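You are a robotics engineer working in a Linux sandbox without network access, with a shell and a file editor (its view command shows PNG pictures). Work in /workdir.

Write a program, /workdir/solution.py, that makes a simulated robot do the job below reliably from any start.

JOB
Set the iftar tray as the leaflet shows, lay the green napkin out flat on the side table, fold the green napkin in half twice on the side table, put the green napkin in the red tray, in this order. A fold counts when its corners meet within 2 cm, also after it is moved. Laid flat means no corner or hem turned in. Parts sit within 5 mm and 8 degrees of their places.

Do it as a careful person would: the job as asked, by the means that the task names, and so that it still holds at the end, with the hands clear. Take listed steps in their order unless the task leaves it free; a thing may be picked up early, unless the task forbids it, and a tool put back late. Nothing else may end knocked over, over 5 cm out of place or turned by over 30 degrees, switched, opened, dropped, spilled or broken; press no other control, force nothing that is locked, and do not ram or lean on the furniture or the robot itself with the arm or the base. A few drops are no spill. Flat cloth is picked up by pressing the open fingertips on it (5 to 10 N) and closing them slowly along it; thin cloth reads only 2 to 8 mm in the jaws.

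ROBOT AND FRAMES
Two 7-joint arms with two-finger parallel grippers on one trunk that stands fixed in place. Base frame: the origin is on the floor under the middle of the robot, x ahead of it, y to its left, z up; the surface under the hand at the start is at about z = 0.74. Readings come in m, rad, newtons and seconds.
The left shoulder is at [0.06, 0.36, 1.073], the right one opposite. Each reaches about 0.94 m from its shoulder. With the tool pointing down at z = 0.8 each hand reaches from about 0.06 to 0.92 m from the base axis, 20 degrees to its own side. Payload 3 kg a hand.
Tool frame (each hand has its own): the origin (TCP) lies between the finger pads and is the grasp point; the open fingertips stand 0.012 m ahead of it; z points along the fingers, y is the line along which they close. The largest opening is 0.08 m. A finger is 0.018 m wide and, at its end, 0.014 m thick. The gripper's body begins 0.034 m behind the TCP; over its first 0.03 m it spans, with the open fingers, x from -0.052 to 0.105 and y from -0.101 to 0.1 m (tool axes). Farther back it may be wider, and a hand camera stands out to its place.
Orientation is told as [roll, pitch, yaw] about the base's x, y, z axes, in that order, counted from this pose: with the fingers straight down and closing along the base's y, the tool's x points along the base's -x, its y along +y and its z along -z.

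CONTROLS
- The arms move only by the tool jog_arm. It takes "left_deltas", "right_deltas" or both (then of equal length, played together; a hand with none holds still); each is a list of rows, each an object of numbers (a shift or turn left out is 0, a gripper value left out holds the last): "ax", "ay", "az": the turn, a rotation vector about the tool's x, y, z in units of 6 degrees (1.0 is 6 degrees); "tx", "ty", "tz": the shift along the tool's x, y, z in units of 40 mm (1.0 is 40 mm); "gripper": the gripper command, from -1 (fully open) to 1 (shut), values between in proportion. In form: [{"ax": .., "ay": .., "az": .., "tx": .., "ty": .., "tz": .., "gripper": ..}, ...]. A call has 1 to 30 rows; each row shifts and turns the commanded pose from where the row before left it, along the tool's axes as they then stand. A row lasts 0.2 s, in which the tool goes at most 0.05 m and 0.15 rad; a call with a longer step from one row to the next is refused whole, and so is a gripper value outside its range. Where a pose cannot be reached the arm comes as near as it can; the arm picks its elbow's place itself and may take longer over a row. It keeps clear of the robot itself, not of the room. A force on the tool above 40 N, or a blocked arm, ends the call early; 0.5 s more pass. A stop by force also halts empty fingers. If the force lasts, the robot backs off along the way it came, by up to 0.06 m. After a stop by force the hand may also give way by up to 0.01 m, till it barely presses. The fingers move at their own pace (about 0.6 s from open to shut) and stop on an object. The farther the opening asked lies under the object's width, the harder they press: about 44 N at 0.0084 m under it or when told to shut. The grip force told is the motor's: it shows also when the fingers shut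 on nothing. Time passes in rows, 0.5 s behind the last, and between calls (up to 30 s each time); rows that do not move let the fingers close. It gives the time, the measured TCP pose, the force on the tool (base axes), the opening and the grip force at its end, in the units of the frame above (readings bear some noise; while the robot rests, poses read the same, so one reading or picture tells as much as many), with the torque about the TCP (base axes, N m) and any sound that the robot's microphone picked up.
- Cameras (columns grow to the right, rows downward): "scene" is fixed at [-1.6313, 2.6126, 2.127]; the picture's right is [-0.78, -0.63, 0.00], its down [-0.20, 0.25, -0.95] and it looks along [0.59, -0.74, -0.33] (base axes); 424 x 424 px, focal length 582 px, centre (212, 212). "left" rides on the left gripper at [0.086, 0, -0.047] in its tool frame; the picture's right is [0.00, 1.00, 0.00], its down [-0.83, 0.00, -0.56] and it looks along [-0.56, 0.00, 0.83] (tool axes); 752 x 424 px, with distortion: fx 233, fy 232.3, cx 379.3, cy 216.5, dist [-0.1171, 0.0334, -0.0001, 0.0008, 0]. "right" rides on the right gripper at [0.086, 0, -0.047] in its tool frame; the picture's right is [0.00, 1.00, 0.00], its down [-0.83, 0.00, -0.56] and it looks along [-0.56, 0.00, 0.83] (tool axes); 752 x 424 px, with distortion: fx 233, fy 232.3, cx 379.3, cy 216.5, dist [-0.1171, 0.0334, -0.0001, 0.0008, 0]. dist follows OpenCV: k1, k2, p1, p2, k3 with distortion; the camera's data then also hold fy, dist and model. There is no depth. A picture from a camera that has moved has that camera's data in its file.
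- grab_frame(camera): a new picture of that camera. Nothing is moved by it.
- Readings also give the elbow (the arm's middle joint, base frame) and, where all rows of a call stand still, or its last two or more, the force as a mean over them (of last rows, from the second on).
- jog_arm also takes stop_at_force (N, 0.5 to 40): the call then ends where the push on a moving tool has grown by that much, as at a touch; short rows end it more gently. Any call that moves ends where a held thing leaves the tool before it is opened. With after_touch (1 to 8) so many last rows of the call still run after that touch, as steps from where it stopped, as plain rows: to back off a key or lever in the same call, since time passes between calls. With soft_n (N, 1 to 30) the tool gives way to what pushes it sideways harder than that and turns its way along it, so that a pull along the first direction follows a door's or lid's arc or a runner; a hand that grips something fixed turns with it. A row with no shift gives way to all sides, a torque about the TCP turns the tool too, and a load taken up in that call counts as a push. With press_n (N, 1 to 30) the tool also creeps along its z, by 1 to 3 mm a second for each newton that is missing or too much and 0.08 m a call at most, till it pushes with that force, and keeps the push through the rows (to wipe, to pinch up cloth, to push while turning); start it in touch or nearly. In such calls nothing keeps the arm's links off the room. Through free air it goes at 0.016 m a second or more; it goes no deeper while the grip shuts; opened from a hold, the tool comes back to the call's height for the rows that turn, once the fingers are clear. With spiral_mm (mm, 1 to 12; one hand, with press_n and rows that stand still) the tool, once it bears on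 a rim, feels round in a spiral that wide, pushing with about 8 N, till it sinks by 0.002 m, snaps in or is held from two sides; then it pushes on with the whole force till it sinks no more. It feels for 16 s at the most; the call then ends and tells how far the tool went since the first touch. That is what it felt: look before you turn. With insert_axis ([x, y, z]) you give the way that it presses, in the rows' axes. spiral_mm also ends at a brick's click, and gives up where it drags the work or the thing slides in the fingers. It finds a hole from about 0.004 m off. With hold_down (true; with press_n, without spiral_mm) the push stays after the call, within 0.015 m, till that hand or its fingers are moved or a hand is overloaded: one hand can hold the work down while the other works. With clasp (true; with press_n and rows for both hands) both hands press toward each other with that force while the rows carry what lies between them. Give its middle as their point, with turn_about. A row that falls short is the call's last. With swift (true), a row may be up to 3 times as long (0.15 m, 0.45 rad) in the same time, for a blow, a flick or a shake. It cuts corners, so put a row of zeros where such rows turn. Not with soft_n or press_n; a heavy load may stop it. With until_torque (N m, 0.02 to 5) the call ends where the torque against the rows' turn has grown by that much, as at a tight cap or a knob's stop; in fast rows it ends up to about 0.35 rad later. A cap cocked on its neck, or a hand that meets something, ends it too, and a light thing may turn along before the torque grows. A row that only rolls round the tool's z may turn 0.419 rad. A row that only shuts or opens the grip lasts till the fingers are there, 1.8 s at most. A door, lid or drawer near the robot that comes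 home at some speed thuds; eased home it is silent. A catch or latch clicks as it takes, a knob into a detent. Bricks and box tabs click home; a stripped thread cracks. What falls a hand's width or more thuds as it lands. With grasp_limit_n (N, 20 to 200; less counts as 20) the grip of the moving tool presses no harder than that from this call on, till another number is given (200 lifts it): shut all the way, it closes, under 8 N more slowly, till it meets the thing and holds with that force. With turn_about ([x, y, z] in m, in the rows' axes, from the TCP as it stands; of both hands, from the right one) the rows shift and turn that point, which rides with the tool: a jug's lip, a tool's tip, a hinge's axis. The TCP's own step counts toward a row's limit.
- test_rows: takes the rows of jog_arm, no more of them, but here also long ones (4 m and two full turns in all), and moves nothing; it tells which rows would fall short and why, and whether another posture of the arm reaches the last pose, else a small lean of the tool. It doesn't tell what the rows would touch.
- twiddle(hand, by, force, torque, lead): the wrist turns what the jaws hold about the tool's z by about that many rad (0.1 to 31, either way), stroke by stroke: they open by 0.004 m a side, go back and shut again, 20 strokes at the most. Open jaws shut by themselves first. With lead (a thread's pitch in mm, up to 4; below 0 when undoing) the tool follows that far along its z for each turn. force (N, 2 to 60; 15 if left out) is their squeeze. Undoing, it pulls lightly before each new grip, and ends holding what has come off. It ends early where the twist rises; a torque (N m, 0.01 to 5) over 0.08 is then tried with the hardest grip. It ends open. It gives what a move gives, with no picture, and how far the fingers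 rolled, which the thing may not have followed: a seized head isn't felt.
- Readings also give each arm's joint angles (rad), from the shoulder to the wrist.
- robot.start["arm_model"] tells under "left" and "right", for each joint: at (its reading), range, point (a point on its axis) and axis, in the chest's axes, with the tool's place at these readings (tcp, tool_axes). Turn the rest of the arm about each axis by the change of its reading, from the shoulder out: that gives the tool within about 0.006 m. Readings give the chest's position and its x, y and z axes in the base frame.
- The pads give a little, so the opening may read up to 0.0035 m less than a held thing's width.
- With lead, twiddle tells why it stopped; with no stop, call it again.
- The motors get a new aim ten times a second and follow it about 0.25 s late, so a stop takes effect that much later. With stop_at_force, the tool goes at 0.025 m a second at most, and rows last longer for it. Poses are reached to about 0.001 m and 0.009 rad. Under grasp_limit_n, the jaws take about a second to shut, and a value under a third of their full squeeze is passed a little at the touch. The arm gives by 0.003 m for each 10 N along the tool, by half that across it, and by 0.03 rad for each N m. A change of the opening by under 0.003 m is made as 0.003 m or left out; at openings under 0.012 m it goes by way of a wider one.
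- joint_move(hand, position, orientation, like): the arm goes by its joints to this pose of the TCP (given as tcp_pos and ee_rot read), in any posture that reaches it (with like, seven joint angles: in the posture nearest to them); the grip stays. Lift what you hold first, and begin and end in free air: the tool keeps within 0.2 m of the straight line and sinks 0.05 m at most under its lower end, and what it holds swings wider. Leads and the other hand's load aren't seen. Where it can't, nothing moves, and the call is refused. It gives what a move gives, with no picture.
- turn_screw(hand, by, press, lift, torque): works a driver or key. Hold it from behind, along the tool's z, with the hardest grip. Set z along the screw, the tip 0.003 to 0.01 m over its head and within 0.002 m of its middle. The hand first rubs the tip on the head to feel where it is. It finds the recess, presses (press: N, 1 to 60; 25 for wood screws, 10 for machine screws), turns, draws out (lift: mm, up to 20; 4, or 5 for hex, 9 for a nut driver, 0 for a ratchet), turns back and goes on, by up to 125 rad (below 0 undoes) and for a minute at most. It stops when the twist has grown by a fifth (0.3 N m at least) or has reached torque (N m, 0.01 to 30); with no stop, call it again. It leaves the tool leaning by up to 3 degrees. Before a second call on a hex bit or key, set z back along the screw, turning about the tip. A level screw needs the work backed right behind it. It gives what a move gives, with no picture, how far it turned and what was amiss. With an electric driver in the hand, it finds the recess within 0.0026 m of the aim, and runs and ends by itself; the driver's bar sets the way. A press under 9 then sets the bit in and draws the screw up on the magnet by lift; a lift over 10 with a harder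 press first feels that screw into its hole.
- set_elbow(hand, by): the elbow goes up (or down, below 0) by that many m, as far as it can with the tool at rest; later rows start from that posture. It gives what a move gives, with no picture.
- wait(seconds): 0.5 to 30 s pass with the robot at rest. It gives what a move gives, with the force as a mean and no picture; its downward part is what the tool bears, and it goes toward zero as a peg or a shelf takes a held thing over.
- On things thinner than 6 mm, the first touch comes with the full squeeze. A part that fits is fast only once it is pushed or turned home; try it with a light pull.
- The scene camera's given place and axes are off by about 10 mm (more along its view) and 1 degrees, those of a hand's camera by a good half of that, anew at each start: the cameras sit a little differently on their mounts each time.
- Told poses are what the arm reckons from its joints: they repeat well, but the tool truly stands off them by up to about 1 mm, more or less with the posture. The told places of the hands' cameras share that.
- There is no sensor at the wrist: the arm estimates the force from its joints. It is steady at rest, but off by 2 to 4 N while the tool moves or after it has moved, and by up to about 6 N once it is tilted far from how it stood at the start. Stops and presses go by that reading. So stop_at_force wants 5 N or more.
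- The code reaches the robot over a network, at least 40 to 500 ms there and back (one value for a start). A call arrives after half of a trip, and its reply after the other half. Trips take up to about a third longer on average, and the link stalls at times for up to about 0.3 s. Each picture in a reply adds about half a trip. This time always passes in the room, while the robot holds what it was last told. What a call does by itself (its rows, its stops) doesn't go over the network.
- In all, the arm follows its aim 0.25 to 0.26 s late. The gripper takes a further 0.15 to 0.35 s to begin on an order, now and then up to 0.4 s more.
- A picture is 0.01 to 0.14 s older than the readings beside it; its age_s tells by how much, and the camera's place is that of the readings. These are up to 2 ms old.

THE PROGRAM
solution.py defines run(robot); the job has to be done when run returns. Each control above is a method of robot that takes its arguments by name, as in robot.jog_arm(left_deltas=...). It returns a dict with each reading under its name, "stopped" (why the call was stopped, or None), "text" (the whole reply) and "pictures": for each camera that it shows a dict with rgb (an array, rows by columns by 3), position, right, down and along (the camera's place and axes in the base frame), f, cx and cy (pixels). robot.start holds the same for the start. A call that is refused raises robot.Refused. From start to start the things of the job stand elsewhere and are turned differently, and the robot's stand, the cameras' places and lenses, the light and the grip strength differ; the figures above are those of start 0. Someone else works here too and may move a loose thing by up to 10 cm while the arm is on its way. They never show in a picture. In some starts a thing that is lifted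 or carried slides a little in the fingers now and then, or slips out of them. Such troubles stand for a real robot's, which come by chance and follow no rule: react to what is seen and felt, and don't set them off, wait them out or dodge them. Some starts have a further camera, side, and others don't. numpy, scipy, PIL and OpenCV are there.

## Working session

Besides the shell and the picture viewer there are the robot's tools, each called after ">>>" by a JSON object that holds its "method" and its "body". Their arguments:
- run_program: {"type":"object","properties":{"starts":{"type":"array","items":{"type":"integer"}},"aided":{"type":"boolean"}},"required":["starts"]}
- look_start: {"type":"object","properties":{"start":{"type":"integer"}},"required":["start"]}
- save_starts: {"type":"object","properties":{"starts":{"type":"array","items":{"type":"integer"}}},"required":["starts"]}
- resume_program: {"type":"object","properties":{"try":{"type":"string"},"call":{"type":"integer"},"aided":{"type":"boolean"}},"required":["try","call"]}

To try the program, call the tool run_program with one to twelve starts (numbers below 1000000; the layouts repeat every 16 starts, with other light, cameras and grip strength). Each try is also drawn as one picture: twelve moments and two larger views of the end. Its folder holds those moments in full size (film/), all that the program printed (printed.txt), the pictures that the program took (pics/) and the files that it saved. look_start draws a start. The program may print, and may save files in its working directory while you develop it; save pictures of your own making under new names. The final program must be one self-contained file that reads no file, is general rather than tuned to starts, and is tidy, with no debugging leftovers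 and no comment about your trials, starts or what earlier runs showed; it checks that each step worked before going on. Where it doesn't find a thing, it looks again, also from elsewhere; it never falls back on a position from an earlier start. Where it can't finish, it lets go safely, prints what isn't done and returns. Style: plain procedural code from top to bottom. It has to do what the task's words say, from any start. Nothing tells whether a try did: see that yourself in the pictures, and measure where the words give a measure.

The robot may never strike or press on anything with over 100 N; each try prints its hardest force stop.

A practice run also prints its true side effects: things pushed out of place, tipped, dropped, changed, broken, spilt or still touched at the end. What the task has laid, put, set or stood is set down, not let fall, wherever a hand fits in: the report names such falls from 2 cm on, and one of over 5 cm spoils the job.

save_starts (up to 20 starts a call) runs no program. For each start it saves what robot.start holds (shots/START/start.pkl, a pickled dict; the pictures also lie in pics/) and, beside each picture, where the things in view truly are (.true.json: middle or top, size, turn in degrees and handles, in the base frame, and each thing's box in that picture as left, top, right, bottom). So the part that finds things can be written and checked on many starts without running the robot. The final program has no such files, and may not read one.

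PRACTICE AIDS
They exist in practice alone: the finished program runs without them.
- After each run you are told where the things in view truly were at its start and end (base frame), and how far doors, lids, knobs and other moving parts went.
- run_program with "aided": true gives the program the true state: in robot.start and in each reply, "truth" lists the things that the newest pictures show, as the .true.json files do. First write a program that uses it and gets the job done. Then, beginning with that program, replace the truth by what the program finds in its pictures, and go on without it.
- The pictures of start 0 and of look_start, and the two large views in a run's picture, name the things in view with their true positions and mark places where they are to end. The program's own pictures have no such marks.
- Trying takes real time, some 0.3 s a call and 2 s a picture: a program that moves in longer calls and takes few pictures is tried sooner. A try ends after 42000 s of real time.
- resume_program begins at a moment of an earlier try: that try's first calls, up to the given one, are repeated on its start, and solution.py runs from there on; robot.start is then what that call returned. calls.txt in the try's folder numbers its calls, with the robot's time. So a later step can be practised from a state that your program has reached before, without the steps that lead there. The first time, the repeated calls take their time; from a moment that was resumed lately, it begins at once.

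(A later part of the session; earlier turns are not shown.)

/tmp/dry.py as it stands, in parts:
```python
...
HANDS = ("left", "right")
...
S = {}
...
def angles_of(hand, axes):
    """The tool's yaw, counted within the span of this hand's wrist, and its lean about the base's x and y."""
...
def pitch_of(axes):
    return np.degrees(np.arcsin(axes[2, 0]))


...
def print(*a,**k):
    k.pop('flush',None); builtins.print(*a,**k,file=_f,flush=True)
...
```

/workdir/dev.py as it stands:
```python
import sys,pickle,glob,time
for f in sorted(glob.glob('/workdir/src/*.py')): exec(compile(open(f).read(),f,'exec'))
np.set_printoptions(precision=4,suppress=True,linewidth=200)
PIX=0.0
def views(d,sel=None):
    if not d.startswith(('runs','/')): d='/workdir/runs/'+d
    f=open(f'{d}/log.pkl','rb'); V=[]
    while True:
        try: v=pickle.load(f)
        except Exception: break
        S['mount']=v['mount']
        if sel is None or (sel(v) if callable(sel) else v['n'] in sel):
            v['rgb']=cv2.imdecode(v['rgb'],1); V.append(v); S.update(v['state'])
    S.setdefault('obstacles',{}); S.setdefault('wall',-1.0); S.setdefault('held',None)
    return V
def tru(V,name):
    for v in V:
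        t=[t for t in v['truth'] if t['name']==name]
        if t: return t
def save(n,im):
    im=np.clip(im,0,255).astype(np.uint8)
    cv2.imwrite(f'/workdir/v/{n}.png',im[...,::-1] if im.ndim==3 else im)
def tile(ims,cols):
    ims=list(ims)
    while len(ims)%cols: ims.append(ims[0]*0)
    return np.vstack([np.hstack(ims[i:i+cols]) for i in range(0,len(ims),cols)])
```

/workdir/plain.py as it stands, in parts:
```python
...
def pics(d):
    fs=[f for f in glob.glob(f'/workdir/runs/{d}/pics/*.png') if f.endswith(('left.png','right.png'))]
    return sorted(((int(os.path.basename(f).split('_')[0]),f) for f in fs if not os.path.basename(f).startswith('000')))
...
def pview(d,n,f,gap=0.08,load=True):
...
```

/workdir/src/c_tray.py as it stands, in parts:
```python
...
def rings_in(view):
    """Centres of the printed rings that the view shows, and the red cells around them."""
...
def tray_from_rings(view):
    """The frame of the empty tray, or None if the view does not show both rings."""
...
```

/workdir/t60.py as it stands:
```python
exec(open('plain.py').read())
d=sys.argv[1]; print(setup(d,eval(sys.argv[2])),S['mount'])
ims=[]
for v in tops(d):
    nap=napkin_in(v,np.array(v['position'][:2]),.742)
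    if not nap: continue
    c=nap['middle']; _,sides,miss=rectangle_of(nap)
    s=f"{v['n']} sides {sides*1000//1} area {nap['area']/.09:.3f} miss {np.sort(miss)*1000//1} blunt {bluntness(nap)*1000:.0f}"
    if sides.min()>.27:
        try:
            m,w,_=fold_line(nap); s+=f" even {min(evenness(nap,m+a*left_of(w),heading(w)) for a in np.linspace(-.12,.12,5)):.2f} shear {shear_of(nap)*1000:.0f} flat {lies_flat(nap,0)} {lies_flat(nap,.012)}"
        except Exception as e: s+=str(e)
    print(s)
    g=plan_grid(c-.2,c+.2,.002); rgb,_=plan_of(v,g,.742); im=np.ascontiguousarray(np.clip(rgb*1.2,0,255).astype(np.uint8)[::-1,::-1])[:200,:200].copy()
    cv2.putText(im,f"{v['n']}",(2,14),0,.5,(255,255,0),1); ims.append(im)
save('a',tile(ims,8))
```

>>> {"method": "run_program", "body": {"starts": [123,124,125,126,127,128,129,130,131,137]}}

```text
start 123: the program ran to its end; ended at 2939 s after 1996 calls; force stops 0; side effects: none; picture: runs/123_start123/film.png
truly, at the start (base frame, m): red tray middle [0.448, -0.175, 0.748], turned -76.0 degrees; steel coaster middle [0.458, -0.521, 0.758], turned 47.0 degrees; tea glass middle [0.664, -0.573, 0.767], turned -109.0 degrees; glass cover middle [0.54, -0.416, 0.766], turned -90.0 degrees; date bowl middle [0.395, -0.424, 0.762], turned -90.0 degrees; date middle [0.317, -0.574, 0.749], turned 21.0 degrees; date middle [0.468, -0.438, 0.759], turned -91.0 degrees; date middle [0.37, -0.564, 0.749], turned -49.0 degrees; green napkin middle [0.503, 0.018, 0.756], its own corners [[0.466, -0.006, 0.741], [0.437, 0.068, 0.748], [0.461, 0.075, 0.761], [0.6, -0.071, 0.746]], 33% lying open; side table top [0.625, -0.215, 0.74], turned -90.0 degrees; red tray top [0.395, -0.189, 0.744], turned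 -76.0 degrees; wooden board middle [0.43, -0.46, 0.745], turned -90.0 degrees; iftar tray leaflet middle [0.788, -0.217, 0.873], turned -87.0 degrees
truly, at the end (base frame, m): red tray middle [0.449, -0.175, 0.748], turned -76.0 degrees; steel coaster middle [0.555, -0.204, 0.752], turned 112.0 degrees; tea glass middle [0.555, -0.203, 0.792], turned 30.0 degrees; glass cover middle [0.555, -0.203, 0.846], turned -75.0 degrees; date bowl middle [0.53, -0.106, 0.756], turned -15.0 degrees; date middle [0.535, -0.126, 0.757], turned -169.0 degrees; date middle [0.53, -0.108, 0.757], turned 18.0 degrees; date middle [0.526, -0.088, 0.757], turned 16.0 degrees; green napkin middle [0.576, 0.202, 0.755], its own corners [[0.539, 0.204, 0.741], [0.499, 0.315, 0.767], [0.655, 0.192, 0.741], [0.607, 0.121, 0.741]], 29% lying open; side table top [0.625, -0.215, 0.74], turned -90.0 degrees; red tray top [0.395, -0.189, 0.744], turned -76.0 degrees; wooden board middle [0.43, -0.46, 0.745], turned -90.0 degrees
A step with the napkin broke off: the pinch took no cloth.
A step with the napkin broke off: the right hand missed the side corner.
A step with the napkin broke off: the right hand missed the side corner.
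A step with the napkin broke off: the left hand missed the corner.
A step with the napkin broke off: the right hand missed the side corner.
Done: set the tray as the leaflet shows.
Done: lay the napkin out flat.
NOT done: fold the napkin in half twice.
NOT done: put the napkin in the tray.

start 124: the program ran to its end; ended at 988 s after 648 calls; force stops 0; side effects: none; picture: runs/123_start124/film.png
truly, at the start (base frame, m): red tray middle [0.42, -0.087, 0.748], turned -101.0 degrees; steel coaster middle [0.424, -0.436, 0.758], turned 74.0 degrees; tea glass middle [0.56, -0.418, 0.794], turned -53.0 degrees; glass cover middle [0.555, -0.305, 0.766], turned 87.0 degrees; date bowl middle [0.405, -0.322, 0.762], turned -94.0 degrees; date middle [0.483, -0.323, 0.759], turned -158.0 degrees; date middle [0.296, -0.291, 0.759], turned 99.0 degrees; date middle [0.364, -0.406, 0.759], turned -115.0 degrees; green napkin middle [0.439, 0.159, 0.754], its own corners [[0.402, 0.135, 0.741], [0.35, 0.181, 0.753], [0.462, 0.316, 0.741], [0.506, 0.059, 0.741]], 38% lying open; side table top [0.625, -0.115, 0.74], turned -90.0 degrees; red tray top [0.366, -0.076, 0.744], turned -101.0 degrees; wooden board middle [0.438, -0.361, 0.745], turned -94.0 degrees; iftar tray leaflet middle [0.79, -0.139, 0.873], turned -80.0 degrees
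truly, at the end (base frame, m): red tray middle [0.42, -0.087, 0.748], turned -101.0 degrees; steel coaster middle [0.505, -0.157, 0.752], turned 74.0 degrees; tea glass middle [0.504, -0.157, 0.792], turned -21.0 degrees; glass cover middle [0.504, -0.157, 0.846], turned 118.0 degrees; date bowl middle [0.523, -0.06, 0.756], turned -36.0 degrees; date middle [0.52, -0.079, 0.757], turned 169.0 degrees; date middle [0.523, -0.06, 0.757], turned 168.0 degrees; date middle [0.527, -0.041, 0.757], turned -9.0 degrees; green napkin middle [0.367, -0.076, 0.747], its own corners [[0.455, -0.027, 0.745], [0.451, -0.017, 0.745], [0.452, -0.014, 0.746], [0.446, -0.017, 0.748]], 27% lying open; side table top [0.625, -0.115, 0.74], turned -90.0 degrees; red tray top [0.366, -0.076, 0.744], turned -101.0 degrees; wooden board middle [0.438, -0.361, 0.745], turned -94.0 degrees
set_next_part broke off: the glass is no longer where it was seen.
set_next_part broke off: a pose is out of reach.
move broke off: a pose is out of reach.
Done: set the tray as the leaflet shows.
Done: lay the napkin out flat.
Done: fold the napkin in half twice.
Done: put the napkin in the tray.

start 125: the program ran to its end; ended at 1528 s after 1071 calls; force stops 0; side effects: none; picture: runs/123_start125/film.png
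truly, at the start (base frame, m): red tray middle [0.542, -0.252, 0.748], turned -103.0 degrees; steel coaster middle [0.549, -0.569, 0.758], turned 94.0 degrees; tea glass middle [0.775, -0.566, 0.767], turned -96.0 degrees; glass cover middle [0.655, -0.454, 0.766], turned 57.0 degrees; date bowl middle [0.495, -0.474, 0.762], turned -90.0 degrees; date middle [0.395, -0.453, 0.759], turned 132.0 degrees; date middle [0.457, -0.583, 0.759], turned -96.0 degrees; date middle [0.405, -0.591, 0.759], turned -169.0 degrees; green napkin middle [0.573, -0.024, 0.754], its own corners [[0.533, -0.035, 0.741], [0.499, 0.035, 0.75], [0.552, 0.049, 0.742], [0.637, -0.142, 0.741]], 33% lying open; side table top [0.725, -0.265, 0.74], turned -90.0 degrees; red tray top [0.489, -0.239, 0.744], turned -103.0 degrees; wooden board middle [0.53, -0.51, 0.745], turned -90.0 degrees
truly, at the end (base frame, m): red tray middle [0.542, -0.252, 0.748], turned -103.0 degrees; steel coaster middle [0.625, -0.325, 0.752], turned 123.0 degrees; tea glass middle [0.626, -0.326, 0.792], turned -36.0 degrees; glass cover middle [0.626, -0.326, 0.846], turned 57.0 degrees; date bowl middle [0.646, -0.23, 0.756], turned -30.0 degrees; date middle [0.651, -0.212, 0.757], turned 167.0 degrees; date middle [0.646, -0.231, 0.757], turned -12.0 degrees; green napkin middle [0.498, -0.238, 0.747], its own corners [[0.587, -0.188, 0.745], [0.587, -0.194, 0.745], [0.589, -0.188, 0.748], [0.59, -0.188, 0.747]], 27% lying open; side table top [0.725, -0.265, 0.74], turned -90.0 degrees; red tray top [0.489, -0.239, 0.744], turned -103.0 degrees; wooden board middle [0.53, -0.51, 0.745], turned -90.0 degrees
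A step with the napkin broke off: the right hand missed the side corner.
Done: set the tray as the leaflet shows.
Done: lay the napkin out flat.
Done: fold the napkin in half twice.
Done: put the napkin in the tray.

start 126: the program ran to its end; ended at 1686 s after 1188 calls; force stops 0; side effects: none; picture: runs/123_start126/film.png
truly, at the start (base frame, m): red tray middle [0.447, -0.119, 0.748], turned 80.0 degrees; steel coaster middle [0.418, -0.474, 0.758], turned 15.0 degrees; tea glass middle [0.58, -0.568, 0.767], turned -167.0 degrees; glass cover middle [0.542, -0.32, 0.766], turned -70.0 degrees; date bowl middle [0.443, -0.34, 0.762], turned -87.0 degrees; date middle [0.339, -0.339, 0.759], turned -17.0 degrees; date middle [0.344, -0.387, 0.759], turned 45.0 degrees; date middle [0.283, -0.368, 0.759], turned -149.0 degrees; green napkin middle [0.475, 0.08, 0.754], its own corners [[0.442, 0.048, 0.741], [0.401, 0.113, 0.741], [0.484, 0.233, 0.741], [0.555, -0.013, 0.741]], 37% lying open; side table top [0.625, -0.165, 0.74], turned -90.0 degrees; red tray top [0.501, -0.129, 0.744], turned 80.0 degrees; iftar tray leaflet middle [0.763, -0.214, 0.873], turned -88.0 degrees; wooden board middle [0.429, -0.397, 0.745], turned -93.0 degrees
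truly, at the end (base frame, m): red tray middle [0.447, -0.119, 0.748], turned 80.0 degrees; steel coaster middle [0.36, -0.052, 0.752], turned 136.0 degrees; tea glass middle [0.36, -0.052, 0.792], turned 115.0 degrees; glass cover middle [0.36, -0.053, 0.846], turned -25.0 degrees; date bowl middle [0.345, -0.148, 0.756], turned -159.0 degrees; date middle [0.341, -0.166, 0.757], turned -9.0 degrees; date middle [0.344, -0.148, 0.757], turned 171.0 degrees; date middle [0.348, -0.13, 0.757], turned -10.0 degrees; green napkin middle [0.512, -0.126, 0.747], its own corners [[0.589, -0.064, 0.748], [0.593, -0.068, 0.745], [0.594, -0.06, 0.746], [0.588, -0.06, 0.747]], 26% lying open; side table top [0.625, -0.165, 0.74], turned -90.0 degrees; red tray top [0.501, -0.129, 0.744], turned 80.0 degrees; wooden board middle [0.429, -0.398, 0.745], turned -93.0 degrees
set_next_part broke off: a pose is out of reach.
A step with the napkin broke off: a move fell short.
A step with the napkin broke off: the right hand missed the side corner.
A step with the napkin broke off: the napkin is no longer where it was seen.
Done: set the tray as the leaflet shows.
Done: lay the napkin out flat.
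Done: fold the napkin in half twice.
Done: put the napkin in the tray.

start 127: the program ran to its end; ended at 1855 s after 1265 calls; force stops 0; side effects: date broken; picture: runs/123_start127/film.png
truly, at the start (base frame, m): red tray middle [0.434, -0.162, 0.748], turned -91.0 degrees; steel coaster middle [0.456, -0.497, 0.758], turned -114.0 degrees; tea glass middle [0.562, -0.529, 0.784], turned -168.0 degrees; glass cover middle [0.565, -0.384, 0.766], turned 6.0 degrees; date bowl middle [0.405, -0.377, 0.762], turned -92.0 degrees; date middle [0.296, -0.325, 0.759], turned -41.0 degrees; date middle [0.392, -0.511, 0.749], turned 21.0 degrees; date middle [0.482, -0.37, 0.759], turned 81.0 degrees; green napkin middle [0.504, 0.138, 0.754], its own corners [[0.462, 0.11, 0.74], [0.419, 0.164, 0.749], [0.537, 0.28, 0.741], [0.601, 0.047, 0.743]], 39% lying open; side table top [0.625, -0.165, 0.74], turned -90.0 degrees; red tray top [0.379, -0.161, 0.744], turned -91.0 degrees; iftar tray leaflet middle [0.732, -0.181, 0.873], turned -87.0 degrees; wooden board middle [0.439, -0.414, 0.745], turned -92.0 degrees
truly, at the end (base frame, m): red tray middle [0.434, -0.162, 0.748], turned -91.0 degrees; steel coaster middle [0.529, -0.215, 0.752], turned -99.0 degrees; tea glass middle [0.529, -0.215, 0.792], turned -138.0 degrees; glass cover middle [0.53, -0.216, 0.846], turned 21.0 degrees; date bowl middle [0.53, -0.117, 0.756], turned -32.0 degrees; date middle [0.53, -0.134, 0.757], turned 1.0 degrees; date middle [0.368, -0.448, 0.759], turned -30.0 degrees; date middle [0.53, -0.116, 0.757], turned 177.0 degrees; green napkin middle [0.504, 0.138, 0.754], its own corners [[0.462, 0.11, 0.74], [0.419, 0.164, 0.749], [0.537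, 0.28, 0.741], [0.601, 0.047, 0.743]], 39% lying open; side table top [0.625, -0.165, 0.74], turned -90.0 degrees; red tray top [0.379, -0.161, 0.744], turned -91.0 degrees; iftar tray leaflet middle [0.732, -0.181, 0.873], turned -87.0 degrees; wooden board middle [0.432, -0.415, 0.745], turned -92.0 degrees
set_next_part broke off: the date is not in the fingers.
set_next_part broke off: the date is not in the fingers.
set_next_part broke off: the date is not in the fingers.
set_next_part broke off: the date is not in the fingers.
set_next_part broke off: the date is not in the fingers.
set_next_part broke off: the date is not in the fingers.
set_next_part broke off: the date is not in the fingers.
set_next_part broke off: the date is not in the fingers.
set_next_part broke off: the date is not in the fingers.
set_next_part broke off: the date is not in the fingers.
set_next_part broke off: the date is not in the fingers.
set_next_part broke off: the date is not in the fingers.
set_next_part broke off: the date is not in the fingers.
set_next_part broke off: the date is not in the fingers.
set_next_part broke off: the date is not in the fingers.
move broke off: a move was stopped (stopped in row 2 (right hand): the held thing left the tool; the commanded pose is now the measured one).
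set_next_part broke off: the date is not in the fingers.
set_next_part broke off: the date is not in the fingers.
set_next_part broke off: the date is not in the fingers.
set_next_part broke off: the date is not in the fingers.
set_next_part broke off: the date is not in the fingers.
set_next_part broke off: the date is not in the fingers.
NOT done: set the tray as the leaflet shows.
NOT done: lay the napkin out flat.
NOT done: fold the napkin in half twice.
NOT done: put the napkin in the tray.

start 128: the program ran to its end; ended at 2549 s after 1640 calls; force stops 0; side effects: none; picture: runs/123_start128/film.png
truly, at the start (base frame, m): red tray middle [0.552, -0.247, 0.748], turned -87.0 degrees; steel coaster middle [0.555, -0.552, 0.758], turned -90.0 degrees; tea glass middle [0.762, -0.505, 0.766], turned -89.0 degrees; glass cover middle [0.661, -0.447, 0.766], turned -91.0 degrees; date bowl middle [0.495, -0.474, 0.762], turned -90.0 degrees; date middle [0.35, -0.45, 0.749], turned 60.0 degrees; date middle [0.393, -0.556, 0.759], turned -13.0 degrees; date middle [0.491, -0.623, 0.749], turned 180.0 degrees; green napkin middle [0.619, 0.002, 0.754], its own corners [[0.577, -0.013, 0.741], [0.538, 0.052, 0.742], [0.603, 0.085, 0.746], [0.677, -0.109, 0.741]], 32% lying open; side table top [0.725, -0.265, 0.74], turned -90.0 degrees; red tray top [0.498, -0.249, 0.744], turned -87.0 degrees; wooden board middle [0.53, -0.51, 0.745], turned -90.0 degrees
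truly, at the end (base frame, m): red tray middle [0.552, -0.247, 0.748], turned -87.0 degrees; steel coaster middle [0.652, -0.294, 0.752], turned -30.0 degrees; tea glass middle [0.652, -0.294, 0.792], turned -59.0 degrees; glass cover middle [0.652, -0.294, 0.846], turned -76.0 degrees; date bowl middle [0.649, -0.196, 0.756], turned -17.0 degrees; date middle [0.647, -0.197, 0.757], turned -173.0 degrees; date middle [0.647, -0.178, 0.757], turned 1.0 degrees; date middle [0.65, -0.216, 0.757], turned -178.0 degrees; green napkin middle [0.504, -0.256, 0.747], its own corners [[0.563, -0.175, 0.75], [0.562, -0.171, 0.749], [0.567, -0.173, 0.745], [0.574, -0.185, 0.747]], 27% lying open; side table top [0.725, -0.265, 0.74], turned -90.0 degrees; red tray top [0.498, -0.249, 0.744], turned -87.0 degrees; wooden board middle [0.53, -0.51, 0.745], turned -90.0 degrees
set_next_part broke off: the date is no longer where it was seen.
A step with the napkin broke off: the right hand missed the side corner.
A step with the napkin broke off: the right hand missed the side corner.
Done: set the tray as the leaflet shows.
Done: lay the napkin out flat.
Done: fold the napkin in half twice.
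Done: put the napkin in the tray.

start 129: the program ran to its end; ended at 38 s after 42 calls; force stops 0; side effects: none; picture: runs/123_start129/film.png
truly, at the start (base frame, m): red tray middle [0.529, -0.245, 0.748], turned -99.0 degrees; steel coaster middle [0.523, -0.606, 0.755], turned 19.0 degrees; tea glass middle [0.67, -0.584, 0.794], turned -171.0 degrees; glass cover middle [0.64, -0.466, 0.766], turned -90.0 degrees; date bowl middle [0.539, -0.449, 0.762], turned 81.0 degrees; date middle [0.387, -0.608, 0.753], turned 82.0 degrees; date middle [0.45, -0.442, 0.759], turned 133.0 degrees; date middle [0.412, -0.56, 0.759], turned 8.0 degrees; green napkin middle [0.53, -0.015, 0.754], its own corners [[0.491, -0.026, 0.741], [0.456, 0.033, 0.757], [0.534, 0.103, 0.77], [0.599, -0.123, 0.741]], 36% lying open; side table top [0.725, -0.265, 0.74], turned -90.0 degrees; red tray top [0.475, -0.237, 0.744], turned -99.0 degrees; wooden board middle [0.53, -0.51, 0.745], turned -90.0 degrees; iftar tray leaflet middle [0.834, -0.257, 0.873], turned -86.0 degrees
truly, at the end (base frame, m): red tray middle [0.529, -0.245, 0.748], turned -99.0 degrees; steel coaster middle [0.523, -0.606, 0.755], turned 19.0 degrees; tea glass middle [0.67, -0.584, 0.794], turned -171.0 degrees; glass cover middle [0.64, -0.466, 0.766], turned -90.0 degrees; date bowl middle [0.539, -0.449, 0.762], turned 81.0 degrees; date middle [0.387, -0.608, 0.753], turned 82.0 degrees; date middle [0.45, -0.442, 0.759], turned 133.0 degrees; date middle [0.412, -0.56, 0.759], turned 8.0 degrees; green napkin middle [0.53, -0.015, 0.754], its own corners [[0.491, -0.026, 0.741], [0.456, 0.033, 0.757], [0.534, 0.103, 0.77], [0.599, -0.123, 0.741]], 36%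 lying open; side table top [0.725, -0.265, 0.74], turned -90.0 degrees; red tray top [0.475, -0.237, 0.744], turned -99.0 degrees
look_round broke off: the tray is not to be seen.
look_round broke off: the tray is not to be seen.
look_round broke off: the tray is not to be seen.
NOT done: set the tray as the leaflet shows.
NOT done: lay the napkin out flat.
NOT done: fold the napkin in half twice.
NOT done: put the napkin in the tray.

start 130: the program ran to its end; ended at 695 s after 404 calls; force stops 0; side effects: none; picture: runs/123_start130/film.png
truly, at the start (base frame, m): red tray middle [0.491, -0.283, 0.748], turned 102.0 degrees; steel coaster middle [0.521, -0.588, 0.758], turned -90.0 degrees; tea glass middle [0.643, -0.659, 0.784], turned -54.0 degrees; glass cover middle [0.606, -0.502, 0.766], turned -90.0 degrees; date bowl middle [0.461, -0.51, 0.762], turned -90.0 degrees; date middle [0.361, -0.479, 0.759], turned -97.0 degrees; date middle [0.315, -0.603, 0.749], turned 70.0 degrees; date middle [0.44, -0.61, 0.759], turned -28.0 degrees; green napkin middle [0.574, -0.048, 0.755], its own corners [[0.54, -0.073, 0.741], [0.521, -0.008, 0.787], [0.532, 0.018, 0.747], [0.651, -0.141, 0.741]], 30% lying open; side table top [0.675, -0.315, 0.74], turned -90.0 degrees; red tray top [0.544, -0.272, 0.744], turned 102.0 degrees; wooden board middle [0.496, -0.546, 0.745], turned -90.0 degrees
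truly, at the end (base frame, m): red tray middle [0.491, -0.283, 0.748], turned 102.0 degrees; steel coaster middle [0.385, -0.252, 0.752], turned -31.0 degrees; tea glass middle [0.385, -0.253, 0.792], turned -9.0 degrees; glass cover middle [0.385, -0.253, 0.846], turned -61.0 degrees; date bowl middle [0.405, -0.347, 0.756], turned -14.0 degrees; date middle [0.402, -0.328, 0.757], turned -168.0 degrees; date middle [0.411, -0.368, 0.757], turned -168.0 degrees; date middle [0.404, -0.347, 0.757], turned 10.0 degrees; green napkin middle [0.557, -0.276, 0.747], its own corners [[0.614, -0.191, 0.745], [0.618, -0.197, 0.745], [0.612, -0.189, 0.747], [0.61, -0.188, 0.746]], 27% lying open; side table top [0.675, -0.315, 0.74], turned -90.0 degrees; red tray top [0.544, -0.272, 0.744], turned 102.0 degrees; wooden board middle [0.496, -0.546, 0.745], turned -90.0 degrees
Done: set the tray as the leaflet shows.
Done: lay the napkin out flat.
Done: fold the napkin in half twice.
Done: put the napkin in the tray.

start 131: the program ran to its end; ended at 733 s after 487 calls; force stops 0; side effects: none; picture: runs/123_start131/film.png
truly, at the start (base frame, m): red tray middle [0.422, -0.033, 0.748], turned 81.0 degrees; steel coaster middle [0.473, -0.321, 0.758], turned -86.0 degrees; tea glass middle [0.585, -0.429, 0.784], turned 171.0 degrees; glass cover middle [0.567, -0.225, 0.766], turned -114.0 degrees; date bowl middle [0.366, -0.252, 0.762], turned -86.0 degrees; date middle [0.265, -0.238, 0.749], turned -84.0 degrees; date middle [0.482, -0.235, 0.759], turned -19.0 degrees; green napkin middle [0.476, 0.158, 0.759], its own corners [[0.447, 0.129, 0.741], [0.393, 0.172, 0.756], [0.443, 0.204, 0.754], [0.563, 0.099, 0.743]], 27%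 lying open; side table top [0.625, -0.065, 0.74], turned -90.0 degrees; red tray top [0.476, -0.041, 0.744], turned 81.0 degrees; iftar tray leaflet middle [0.801, -0.1, 0.873], turned -79.0 degrees; wooden board middle [0.446, -0.281, 0.745], turned -86.0 degrees
truly, at the end (base frame, m): red tray middle [0.422, -0.033, 0.748], turned 81.0 degrees; steel coaster middle [0.334, 0.033, 0.752], turned -42.0 degrees; tea glass middle [0.335, 0.033, 0.792], turned -114.0 degrees; glass cover middle [0.335, 0.033, 0.846], turned -68.0 degrees; date bowl middle [0.317, -0.063, 0.756], turned -70.0 degrees; date middle [0.322, -0.045, 0.757], turned -7.0 degrees; date middle [0.316, -0.064, 0.757], turned -10.0 degrees; date middle [0.314, -0.084, 0.757], turned -9.0 degrees; green napkin middle [0.48, -0.044, 0.746], its own corners [[0.56, 0.02, 0.745], [0.564, 0.012, 0.745], [0.561, 0.019, 0.748], [0.559, 0.023, 0.747]], 27% lying open; side table top [0.625, -0.065, 0.74], turned -90.0 degrees; red tray top [0.476, -0.041, 0.744], turned 81.0 degrees; wooden board middle [0.446, -0.281, 0.745], turned -86.0 degrees
Done: set the tray as the leaflet shows.
Done: lay the napkin out flat.
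Done: fold the napkin in half twice.
Done: put the napkin in the tray.

start 137: the program ran to its end; ended at 2866 s after 1961 calls; force stops 0; side effects: none; picture: runs/123_start137/film.png
truly, at the start (base frame, m): red tray middle [0.464, 0.047, 0.748], turned -85.0 degrees; steel coaster middle [0.437, -0.306, 0.755], turned 102.0 degrees; tea glass middle [0.65, -0.343, 0.767], turned 63.0 degrees; glass cover middle [0.593, -0.177, 0.763], turned 58.0 degrees; date bowl middle [0.325, -0.202, 0.762], turned 91.0 degrees; date middle [0.484, -0.164, 0.759], turned -14.0 degrees; date middle [0.285, -0.126, 0.759], turned 85.0 degrees; date middle [0.295, -0.326, 0.749], turned -22.0 degrees; green napkin middle [0.424, 0.277, 0.756], its own corners [[0.399, 0.245, 0.741], [0.338, 0.263, 0.75], [0.368, 0.312, 0.744], [0.532, 0.223, 0.741]], 30% lying open; side table top [0.625, 0.035, 0.74], turned -90.0 degrees; red tray top [0.409, 0.042, 0.744], turned -85.0 degrees; wooden board middle [0.43, -0.21, 0.745], turned -90.0 degrees; iftar tray leaflet middle [0.795, -0.025, 0.873], turned -88.0 degrees
truly, at the end (base frame, m): red tray middle [0.464, 0.047, 0.748], turned -85.0 degrees; steel coaster middle [0.565, 0.005, 0.752], turned 73.0 degrees; tea glass middle [0.564, 0.004, 0.792], turned 117.0 degrees; glass cover middle [0.564, 0.005, 0.846], turned 87.0 degrees; date bowl middle [0.557, 0.102, 0.756], turned 143.0 degrees; date middle [0.556, 0.103, 0.757], turned 1.0 degrees; date middle [0.556, 0.122, 0.757], turned -176.0 degrees; green napkin middle [0.365, 0.369, 0.745], its own corners [[0.391, 0.23, 0.742], [0.494, 0.241, 0.744], [0.442, 0.54, 0.741], [0.3, 0.497, 0.748]], 58% lying open; red tray top [0.409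, 0.042, 0.744], turned -85.0 degrees; wooden board middle [0.428, -0.209, 0.745], turned -90.0 degrees
set_next_part broke off: a pose is out of reach.
move broke off: a pose is out of reach.
set_next_part broke off: a move was stopped (stopped in row 18 (right hand): the force on the tool changed by as much as was asked; the commanded pose now lies on the row's line, as far along as the tool got).
travel broke off: a pose is out of reach.
travel broke off: a pose is out of reach.
travel broke off: a pose is out of reach.
A step with the napkin broke off: a pose is out of reach.
trail_down broke off: a pose is out of reach.
A step with the napkin broke off: a pose is out of reach.
travel broke off: a pose is out of reach.
park broke off: it found no way there; nothing moved.
A step with the napkin broke off: a pose is out of reach.
follow broke off: a pose is out of reach.
travel broke off: a pose is out of reach.
A step with the napkin broke off: a pose is out of reach.
trail_down broke off: a pose is out of reach.
A step with the napkin broke off: a pose is out of reach.
travel broke off: a pose is out of reach.
A step with the napkin broke off: the pinch took no cloth.
A step with the napkin broke off: the right hand missed the side corner.
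Done: set the tray as the leaflet shows.
Done: lay the napkin out flat.
NOT done: fold the napkin in half twice.
NOT done: put the napkin in the tray.
```

```bash
cd /workdir; cat src/c_tray.py | sed -n 1,75p; cat > t71.py <<'E'
exec(open('plain.py').read())
d='123_start129'; S.update(mount={h:np.zeros(6) for h in HANDS},obstacles={},wall=-1,held=None)
V=[pview(d,n,f) for n,f in pics(d)[:4]]
save('a',tile([v['rgb'] for v in V],2))
d='123_start127'
for n,f in pics(d):
    v=pview(d,n,f,load=False); p,A=v['tool']
    if 190<n<520 and p[2]<.85: print(n,p.round(3),'yaw',round(angles_of('right',A)[0]),'p',round(pitch_of(A)))
E
python t71.py
```

```text
# ---------------------------------------------------------------- the tray and its two rings

TRAY_Z = 0.744
RING_RADIUS = 0.0338
# Places on the tray as the leaflet shows it from above: x to the right, y toward the rings.
BOWL_RING = np.array([-0.046, 0.097])
GLASS_RING = np.array([0.052, 0.097])
FREE_END = np.array([0.0, -0.055])
TRAY_HALF = np.array([0.11, 0.16])


def is_red(rgb):
    r, g, b = np.moveaxis(rgb.astype(np.float32), -1, 0)
    return (r > 1.22 * g + 4) & (g - b < 0.36 * (r - g) + 0.12 * g)


def yellowness(view):
    if "yellowness" not in view:
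        rgb = view["rgb"].astype(np.float32)
        view["yellowness"] = rgb[..., 1] - rgb[..., 2]
    return view["yellowness"]


def circle(count):
    return direction(np.arange(count) * 360.0 / count).T


def ring_kernel(radius, width, cell):
    """Answers to a thin bright circle, and not to the edge of a disc."""
    reach = int((radius + 4 * width) / cell)
    off = (np.hypot(*np.mgrid[-reach:reach + 1, -reach:reach + 1]) * cell - radius) / width
    kernel = (1 - off ** 2) * np.exp(-off ** 2 / 2)
    return ((kernel - kernel.mean()) / np.abs(kernel).sum()).astype(np.float32)


def peaks(score, count, spacing):
    """The cells of the highest local maxima, best first."""
    cells = np.argwhere((score == ndimage.maximum_filter(score, spacing)) & (score > 0))
    return [tuple(c) for c in cells[np.argsort(-score[tuple(cells.T)])[:count]]]


def ring_pixels(view, centre, reach=0.007):
    """Pixels on the middle line of the printed ring near centre."""
    radii = RING_RADIUS + np.arange(-reach - 0.003, reach + 0.00301, 0.00025)
    spokes = circle(72)
    pixels = project(view, raised(centre + spokes[:, None] * radii[None, :, None], TRAY_Z))
    ridge = -ndimage.gaussian_filter1d(sample(yellowness(view), pixels), 5, axis=1, order=2, mode="nearest") * 25
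    top = ridge[:, 12:-12].argmax(1) + 12
    rows = np.arange(len(spokes))
    colours = sample(view["rgb"], pixels).astype(np.float32)
    good = is_red(colours[:, :6].mean(1)) & is_red(colours[:, -6:].mean(1)) & sample(clear_pixels(view), pixels).all(1)
    good &= ridge[rows, top] > max(3.0, 0.4 * np.percentile(ridge[rows, top], 75))
    return pixels[rows, top][good]


def fit_circle(points, start, radius):
    return least_squares(lambda c: np.linalg.norm(points - c, axis=1) - radius, start, loss="soft_l1", f_scale=0.001).x


def rings_in(view):
    """Centres of the printed rings that the view shows, and the red cells around them."""
    middle = camera_pose(view)[0][:2]
    grid = plan_grid(middle - 0.55, middle + 0.55, 0.002)
    rgb, valid = plan_of(view, grid, TRAY_Z)
    red = is_red(cv2.blur(rgb, (3, 3))) & valid
    score = cv2.filter2D((rgb[..., 1] - rgb[..., 2]) * valid, -1, ring_kernel(RING_RADIUS, 0.003, 0.002))
    score *= cv2.blur(red.astype(np.float32), (17, 17)) > 0.6
    rings = []
    for cell in peaks(score, 4, 25):
        pixels = ring_pixels(view, grid[cell])
        if len(pixels) >= 36:
            rings.append(fit_circle(on_plane(view, pixels, TRAY_Z), grid[cell], RING_RADIUS))
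    return rings, grid[red]
205 [ 0.478 -0.436  0.822] yaw 30 p 0
213 [ 0.477 -0.438  0.816] yaw 35 p 0
230 [ 0.478 -0.437  0.821] yaw 32 p 0
239 [ 0.39  -0.516  0.805] yaw 85 p 0
255 [ 0.374 -0.455  0.82 ] yaw 31 p 0
264 [ 0.379 -0.452  0.816] yaw 52 p 0
305 [ 0.32  -0.331  0.813] yaw -13 p 24
321 [ 0.562 -0.364  0.818] yaw 33 p 24
329 [ 0.53  -0.385  0.816] yaw 127 p 0
345 [ 0.541 -0.379  0.821] yaw 32 p 0
362 [ 0.567 -0.358  0.805] yaw 35 p 36
372 [ 0.529 -0.112  0.819] yaw 89 p 36
379 [ 0.529 -0.079  0.82 ] yaw 89 p 36
392 [ 0.53  -0.107  0.814] yaw 89 p 30
409 [ 0.49  -0.424  0.811] yaw 33 p 24
418 [ 0.53  -0.113  0.819] yaw 89 p 24
425 [ 0.53  -0.09   0.826] yaw 89 p 24
442 [ 0.385 -0.434  0.812] yaw 53 p 24
452 [ 0.531 -0.094  0.829] yaw 89 p 24
499 [ 0.385 -0.432  0.811] yaw 59 p 24
```

View /workdir/v/a.png

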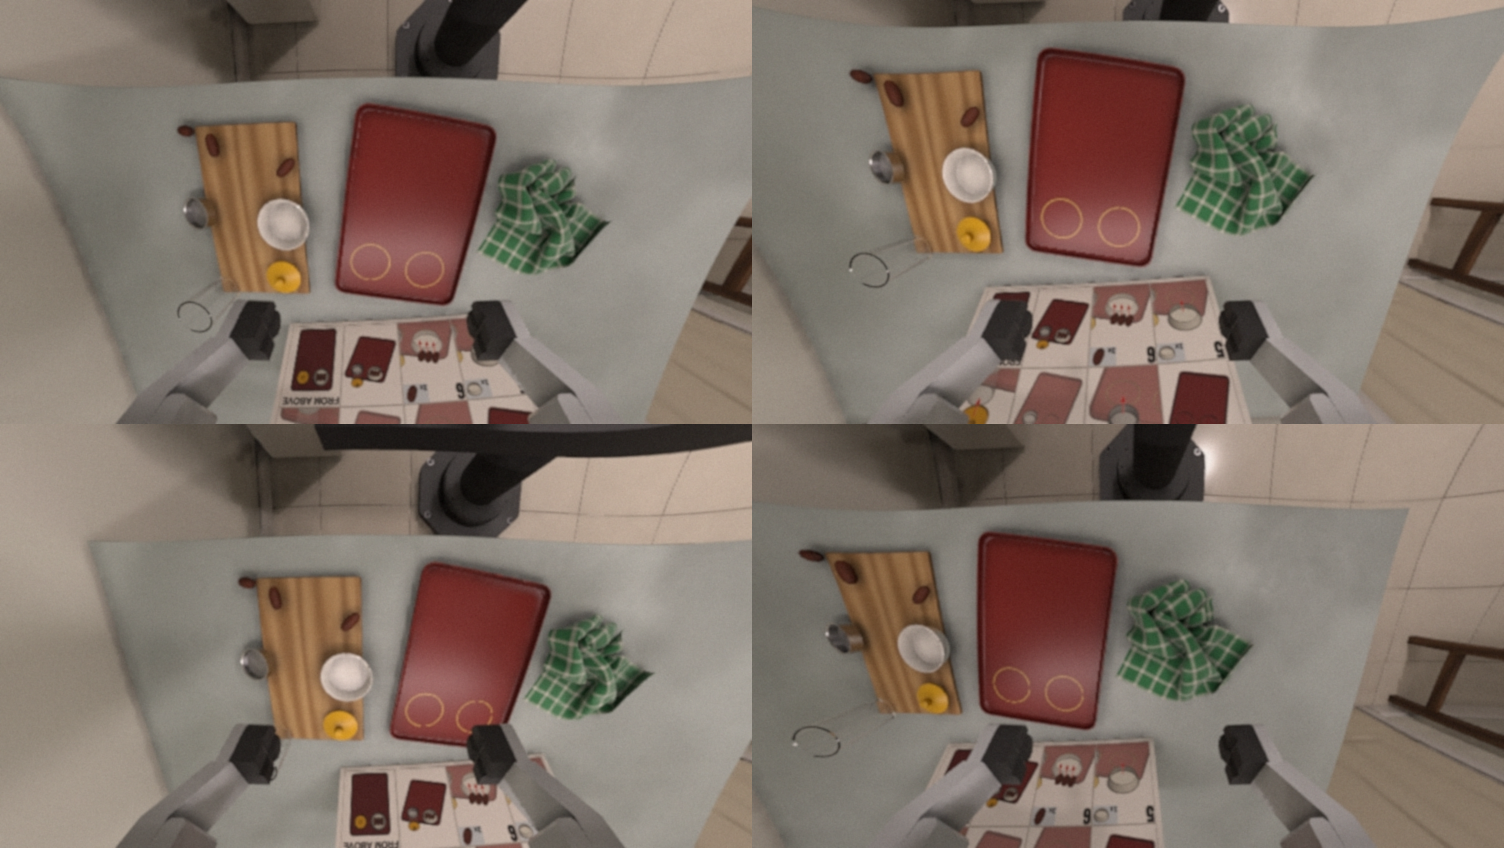

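```bash
cd /workdir && sed -n 76,124p src/c_tray.py; cat > t71.py <<'E'
exec(open('plain.py').read())
d='123_start129'; S.update(mount={h:np.zeros(6) for h in HANDS},obstacles={},wall=-1,held=None)
V=[pview(d,n,f) for n,f in pics(d)[:4]]
for v in V:
    r,red=rings_in(v); print(np.round(r,3),len(red),tray_from_rings(v))
d='123_start127'; ims=[]
for n,f in pics(d):
    v=pview(d,n,f,load=False); p,A=v['tool']
    if 200<n<620 and p[2]<.85:
        im=cv2.resize(pview(d,n,f)['rgb'][60:380,220:540],(200,200)); cv2.putText(im,str(n),(2,14),0,.5,(0,255,0),1); ims.append(im)
save('a',tile(ims[:24],8))
E
python t71.py; sed -n '440,505p' runs/123_start127/calls.txt | grep -v test_rows | tr '\n' ';'
```

```text
def placed(frame, points):
    """Base xy of points given in a frame (x, y, heading of its first axis)."""
    return frame[:2] + np.asarray(points) @ np.array([direction(frame[2]), direction(frame[2] + 90)])


def within(frame, points):
    return (np.asarray(points) - frame[:2]) @ np.array([direction(frame[2]), direction(frame[2] + 90)]).T


def tray_from_rings(view):
    """The frame of the empty tray, or None if the view does not show both rings."""
    rings, red = rings_in(view)
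    best, most = None, 3000
    for bowl in rings:
        for glass in rings:
            if abs(np.linalg.norm(glass - bowl) - (GLASS_RING - BOWL_RING)[0]) < 0.012:
                frame = np.array([0.0, 0.0, heading(glass - bowl)])
                frame[:2] = (bowl + glass) / 2 - placed(frame, (BOWL_RING + GLASS_RING) / 2)
                inside = (np.abs(within(frame, red)) < TRAY_HALF).all(1).sum()
                if inside > most:
                    best, most = frame, inside
    return best


def fit_mounts(views, tray):
    """Fit the cameras' mounts and the tray's frame to the rings in the views. Gives the frame, or None if they do not fit."""
    seen = []
    for view in views:
        for centre in rings_in(view)[0]:
            ring = min((BOWL_RING, GLASS_RING), key=lambda r: np.linalg.norm(placed(tray, r) - centre))
            seen.append((view, ring, ring_pixels(view, centre)))
    hands = sorted({view["hand"] for view in views})
    if min((sum(view["hand"] == hand for view, _, _ in seen) for hand in hands), default=0) < 5:
        return None

    def misfit(x):
        S["mount"].update(zip(hands, x[3:].reshape(-1, 6).copy()))
        radii = [np.linalg.norm(on_plane(view, pixels, TRAY_Z) - placed(x[:3], ring), axis=1) for view, ring, pixels in seen]
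        return np.concatenate([np.concatenate(radii) - RING_RADIUS, np.repeat(0.01 * x[3:], 25)])

    before = dict(S["mount"])
    start = np.concatenate([tray] + [before[hand] for hand in hands])
    fit = least_squares(misfit, start, loss="soft_l1", f_scale=0.0005, x_scale=[0.01, 0.01, 1] + [0.01] * 6 * len(hands))
    if np.sqrt(np.mean(misfit(fit.x) ** 2)) < 0.0007:
        return fit.x[:3]
    S["mount"] = before
    return None
[] 26227 None
[[ 0.615 -0.317]] 28049 None
[] 21857 None
[] 22453 None
441 646.4 s jog_arm;442 646.7 s grab_frame;445 651.6 s jog_arm;446 651.9 s grab_frame;449 659.8 s jog_arm;450 660.1 s grab_frame;452 665.5 s jog_arm;453 667.3 s jog_arm;455 669.6 s jog_arm;458 671.7 s jog_arm;459 674.1 s jog_arm;460 675.5 s jog_arm;462 677.4 s jog_arm;464 679.0 s jog_arm;467 683.7 s jog_arm;468 684.0 s grab_frame;471 689.0 s jog_arm;472 689.3 s grab_frame;475 696.6 s jog_arm;476 696.9 s grab_frame;479 701.4 s jog_arm;480 701.7 s grab_frame;483 706.2 s jog_arm;484 706.5 s grab_frame;487 712.5 s jog_arm;488 712.8 s grab_frame;491 717.7 s jog_arm;492 718.0 s grab_frame;495 726.1 s jog_arm;496 726.4 s grab_frame;498 731.8 s jog_arm;499 733.7 s jog_arm;501 736.0 s jog_arm;504 738.0 s jog_arm;505 740.5 s jog_arm;
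```

View /workdir/v/a.png

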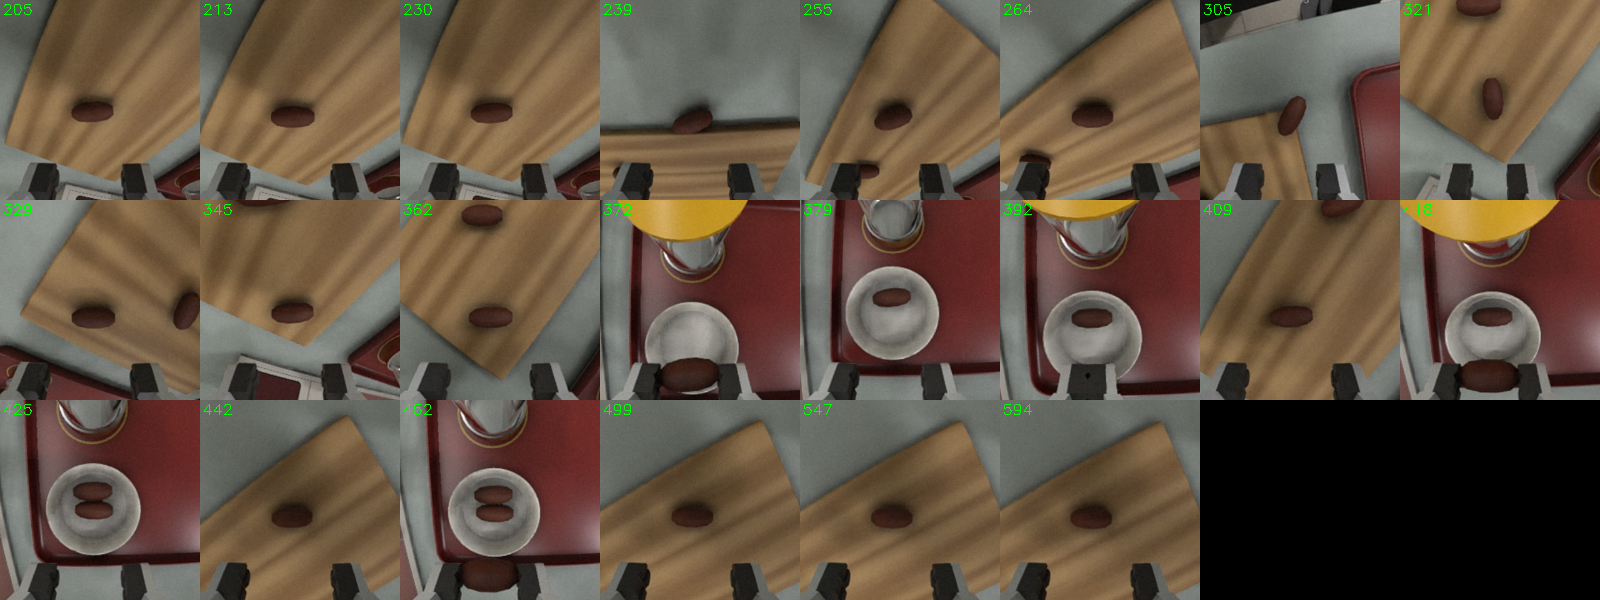

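```bash
cd /workdir && sed "s/save('a'/save(sys.argv[3]/" t60.py > t72.py; python t72.py 123_start137 "[.464,.047,-85]" b 2>/dev/null | cut -c1-150 & python t72.py 123_start123 "[.448,-.175,-76]" c 2>/dev/null > /tmp/o; wait; cut -c1-150 /tmp/o
```

```text
[  0.4651   0.0485 -85.5069] {'left': array([-0.0021, -0.0008,  0.0173,  0.0038, -0.0018,  0.0063]), 'right': array([ 0.0019,  0.0054, -0.0101, -0.021
528 sides [190. 187.] area 0.291 miss [25. 26. 31. 46.] blunt 50
637 sides [305. 300.] area 0.982 miss [ 1.  3.  7. 10.] blunt 11 even 0.81 shear -10 flat False True
747 sides [302. 297.] area 0.968 miss [ 3.  4. 10. 10.] blunt 23 even 0.83 shear -4 flat False True
856 sides [301. 301.] area 0.984 miss [2. 3. 5. 5.] blunt 13 even 0.83 shear -5 flat True True
943 sides [309. 154.] area 0.498 miss [ 2. 10. 11. 11.] blunt 24
1110 sides [302. 297.] area 0.976 miss [4. 4. 4. 8.] blunt 13 even 0.83 shear -4 flat True True
1173 sides [310. 153.] area 0.503 miss [ 2. 10. 11. 12.] blunt 25
1354 sides [296. 251.] area 0.688 miss [ 3. 22. 31. 54.] blunt 17
1380 sides [300. 239.] area 0.703 miss [ 5. 11. 25. 45.] blunt 20
1506 sides [302. 293.] area 0.930 miss [ 4.  7.  7. 11.] blunt 14 even 0.83 shear 1 flat False False
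1615 sides [304. 288.] area 0.943 miss [ 5.  5.  7. 12.] blunt 23 even 0.79 shear -3 flat False False
1724 sides [308. 283.] area 0.919 miss [ 8.  9.  9. 14.] blunt 25 even 0.73 shear -4 flat False False
1910 sides [254. 152.] area 0.275 miss [15. 33. 39. 76.] blunt 42
[  0.448   -0.1753 -75.7421] {'left': array([-0.0058, -0.0042, -0.0027,  0.0008, -0.0035,  0.0038]), 'right': array([-0.0043,  0.0006,  0.0044, -0.008
356 sides [205. 205.] area 0.336 miss [33. 39. 39. 47.] blunt 32
359 sides [206. 188.] area 0.332 miss [27. 32. 33. 37.] blunt 24
490 sides [334. 199.] area 0.411 miss [  3.  34.  65. 135.] blunt 223
493 sides [318. 204.] area 0.407 miss [  6.  34.  42. 148.] blunt 43
606 sides [307. 294.] area 0.937 miss [ 4.  9. 17. 18.] blunt 30 even 0.70 shear -3 flat False False
775 sides [303. 303.] area 0.991 miss [ 3.  4.  7. 10.] blunt 23 even 0.83 shear -8 flat True True
810 sides [156. 153.] area 0.256 miss [ 2.  2.  3. 13.] blunt 25
843 sides [162. 153.] area 0.254 miss [ 1.  6. 10. 14.] blunt 11
951 sides [308. 290.] area 0.938 miss [ 4. 10. 12. 16.] blunt 26 even 0.41 shear -2 flat False False
1061 sides [298. 293.] area 0.782 miss [ 2. 12. 30. 73.] blunt 26 even 0.41 shear -43 flat False False
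1086 sides [297. 292.] area 0.770 miss [ 9. 12. 22. 83.] blunt 25 even 0.21 shear nan flat False False
1275 sides [268. 140.] area 0.259 miss [ 3. 22. 38. 80.] blunt 45
1402 sides [304. 302.] area 0.972 miss [ 3.  4. 10. 17.] blunt 22 even 0.83 shear -13 flat False False
1568 sides [306. 161.] area 0.391 miss [ 5. 40. 60. 69.] blunt 49
1647 sides [206. 142.] area 0.222 miss [20. 29. 42. 58.] blunt 36
1773 sides [304. 297.] area 0.918 miss [10. 11. 13. 50.] blunt 29 even 0.83 shear -17 flat False False
1884 sides [302. 295.] area 0.837 miss [ 3.  9. 13. 54.] blunt 21 even 0.38 shear -19 flat False False
```

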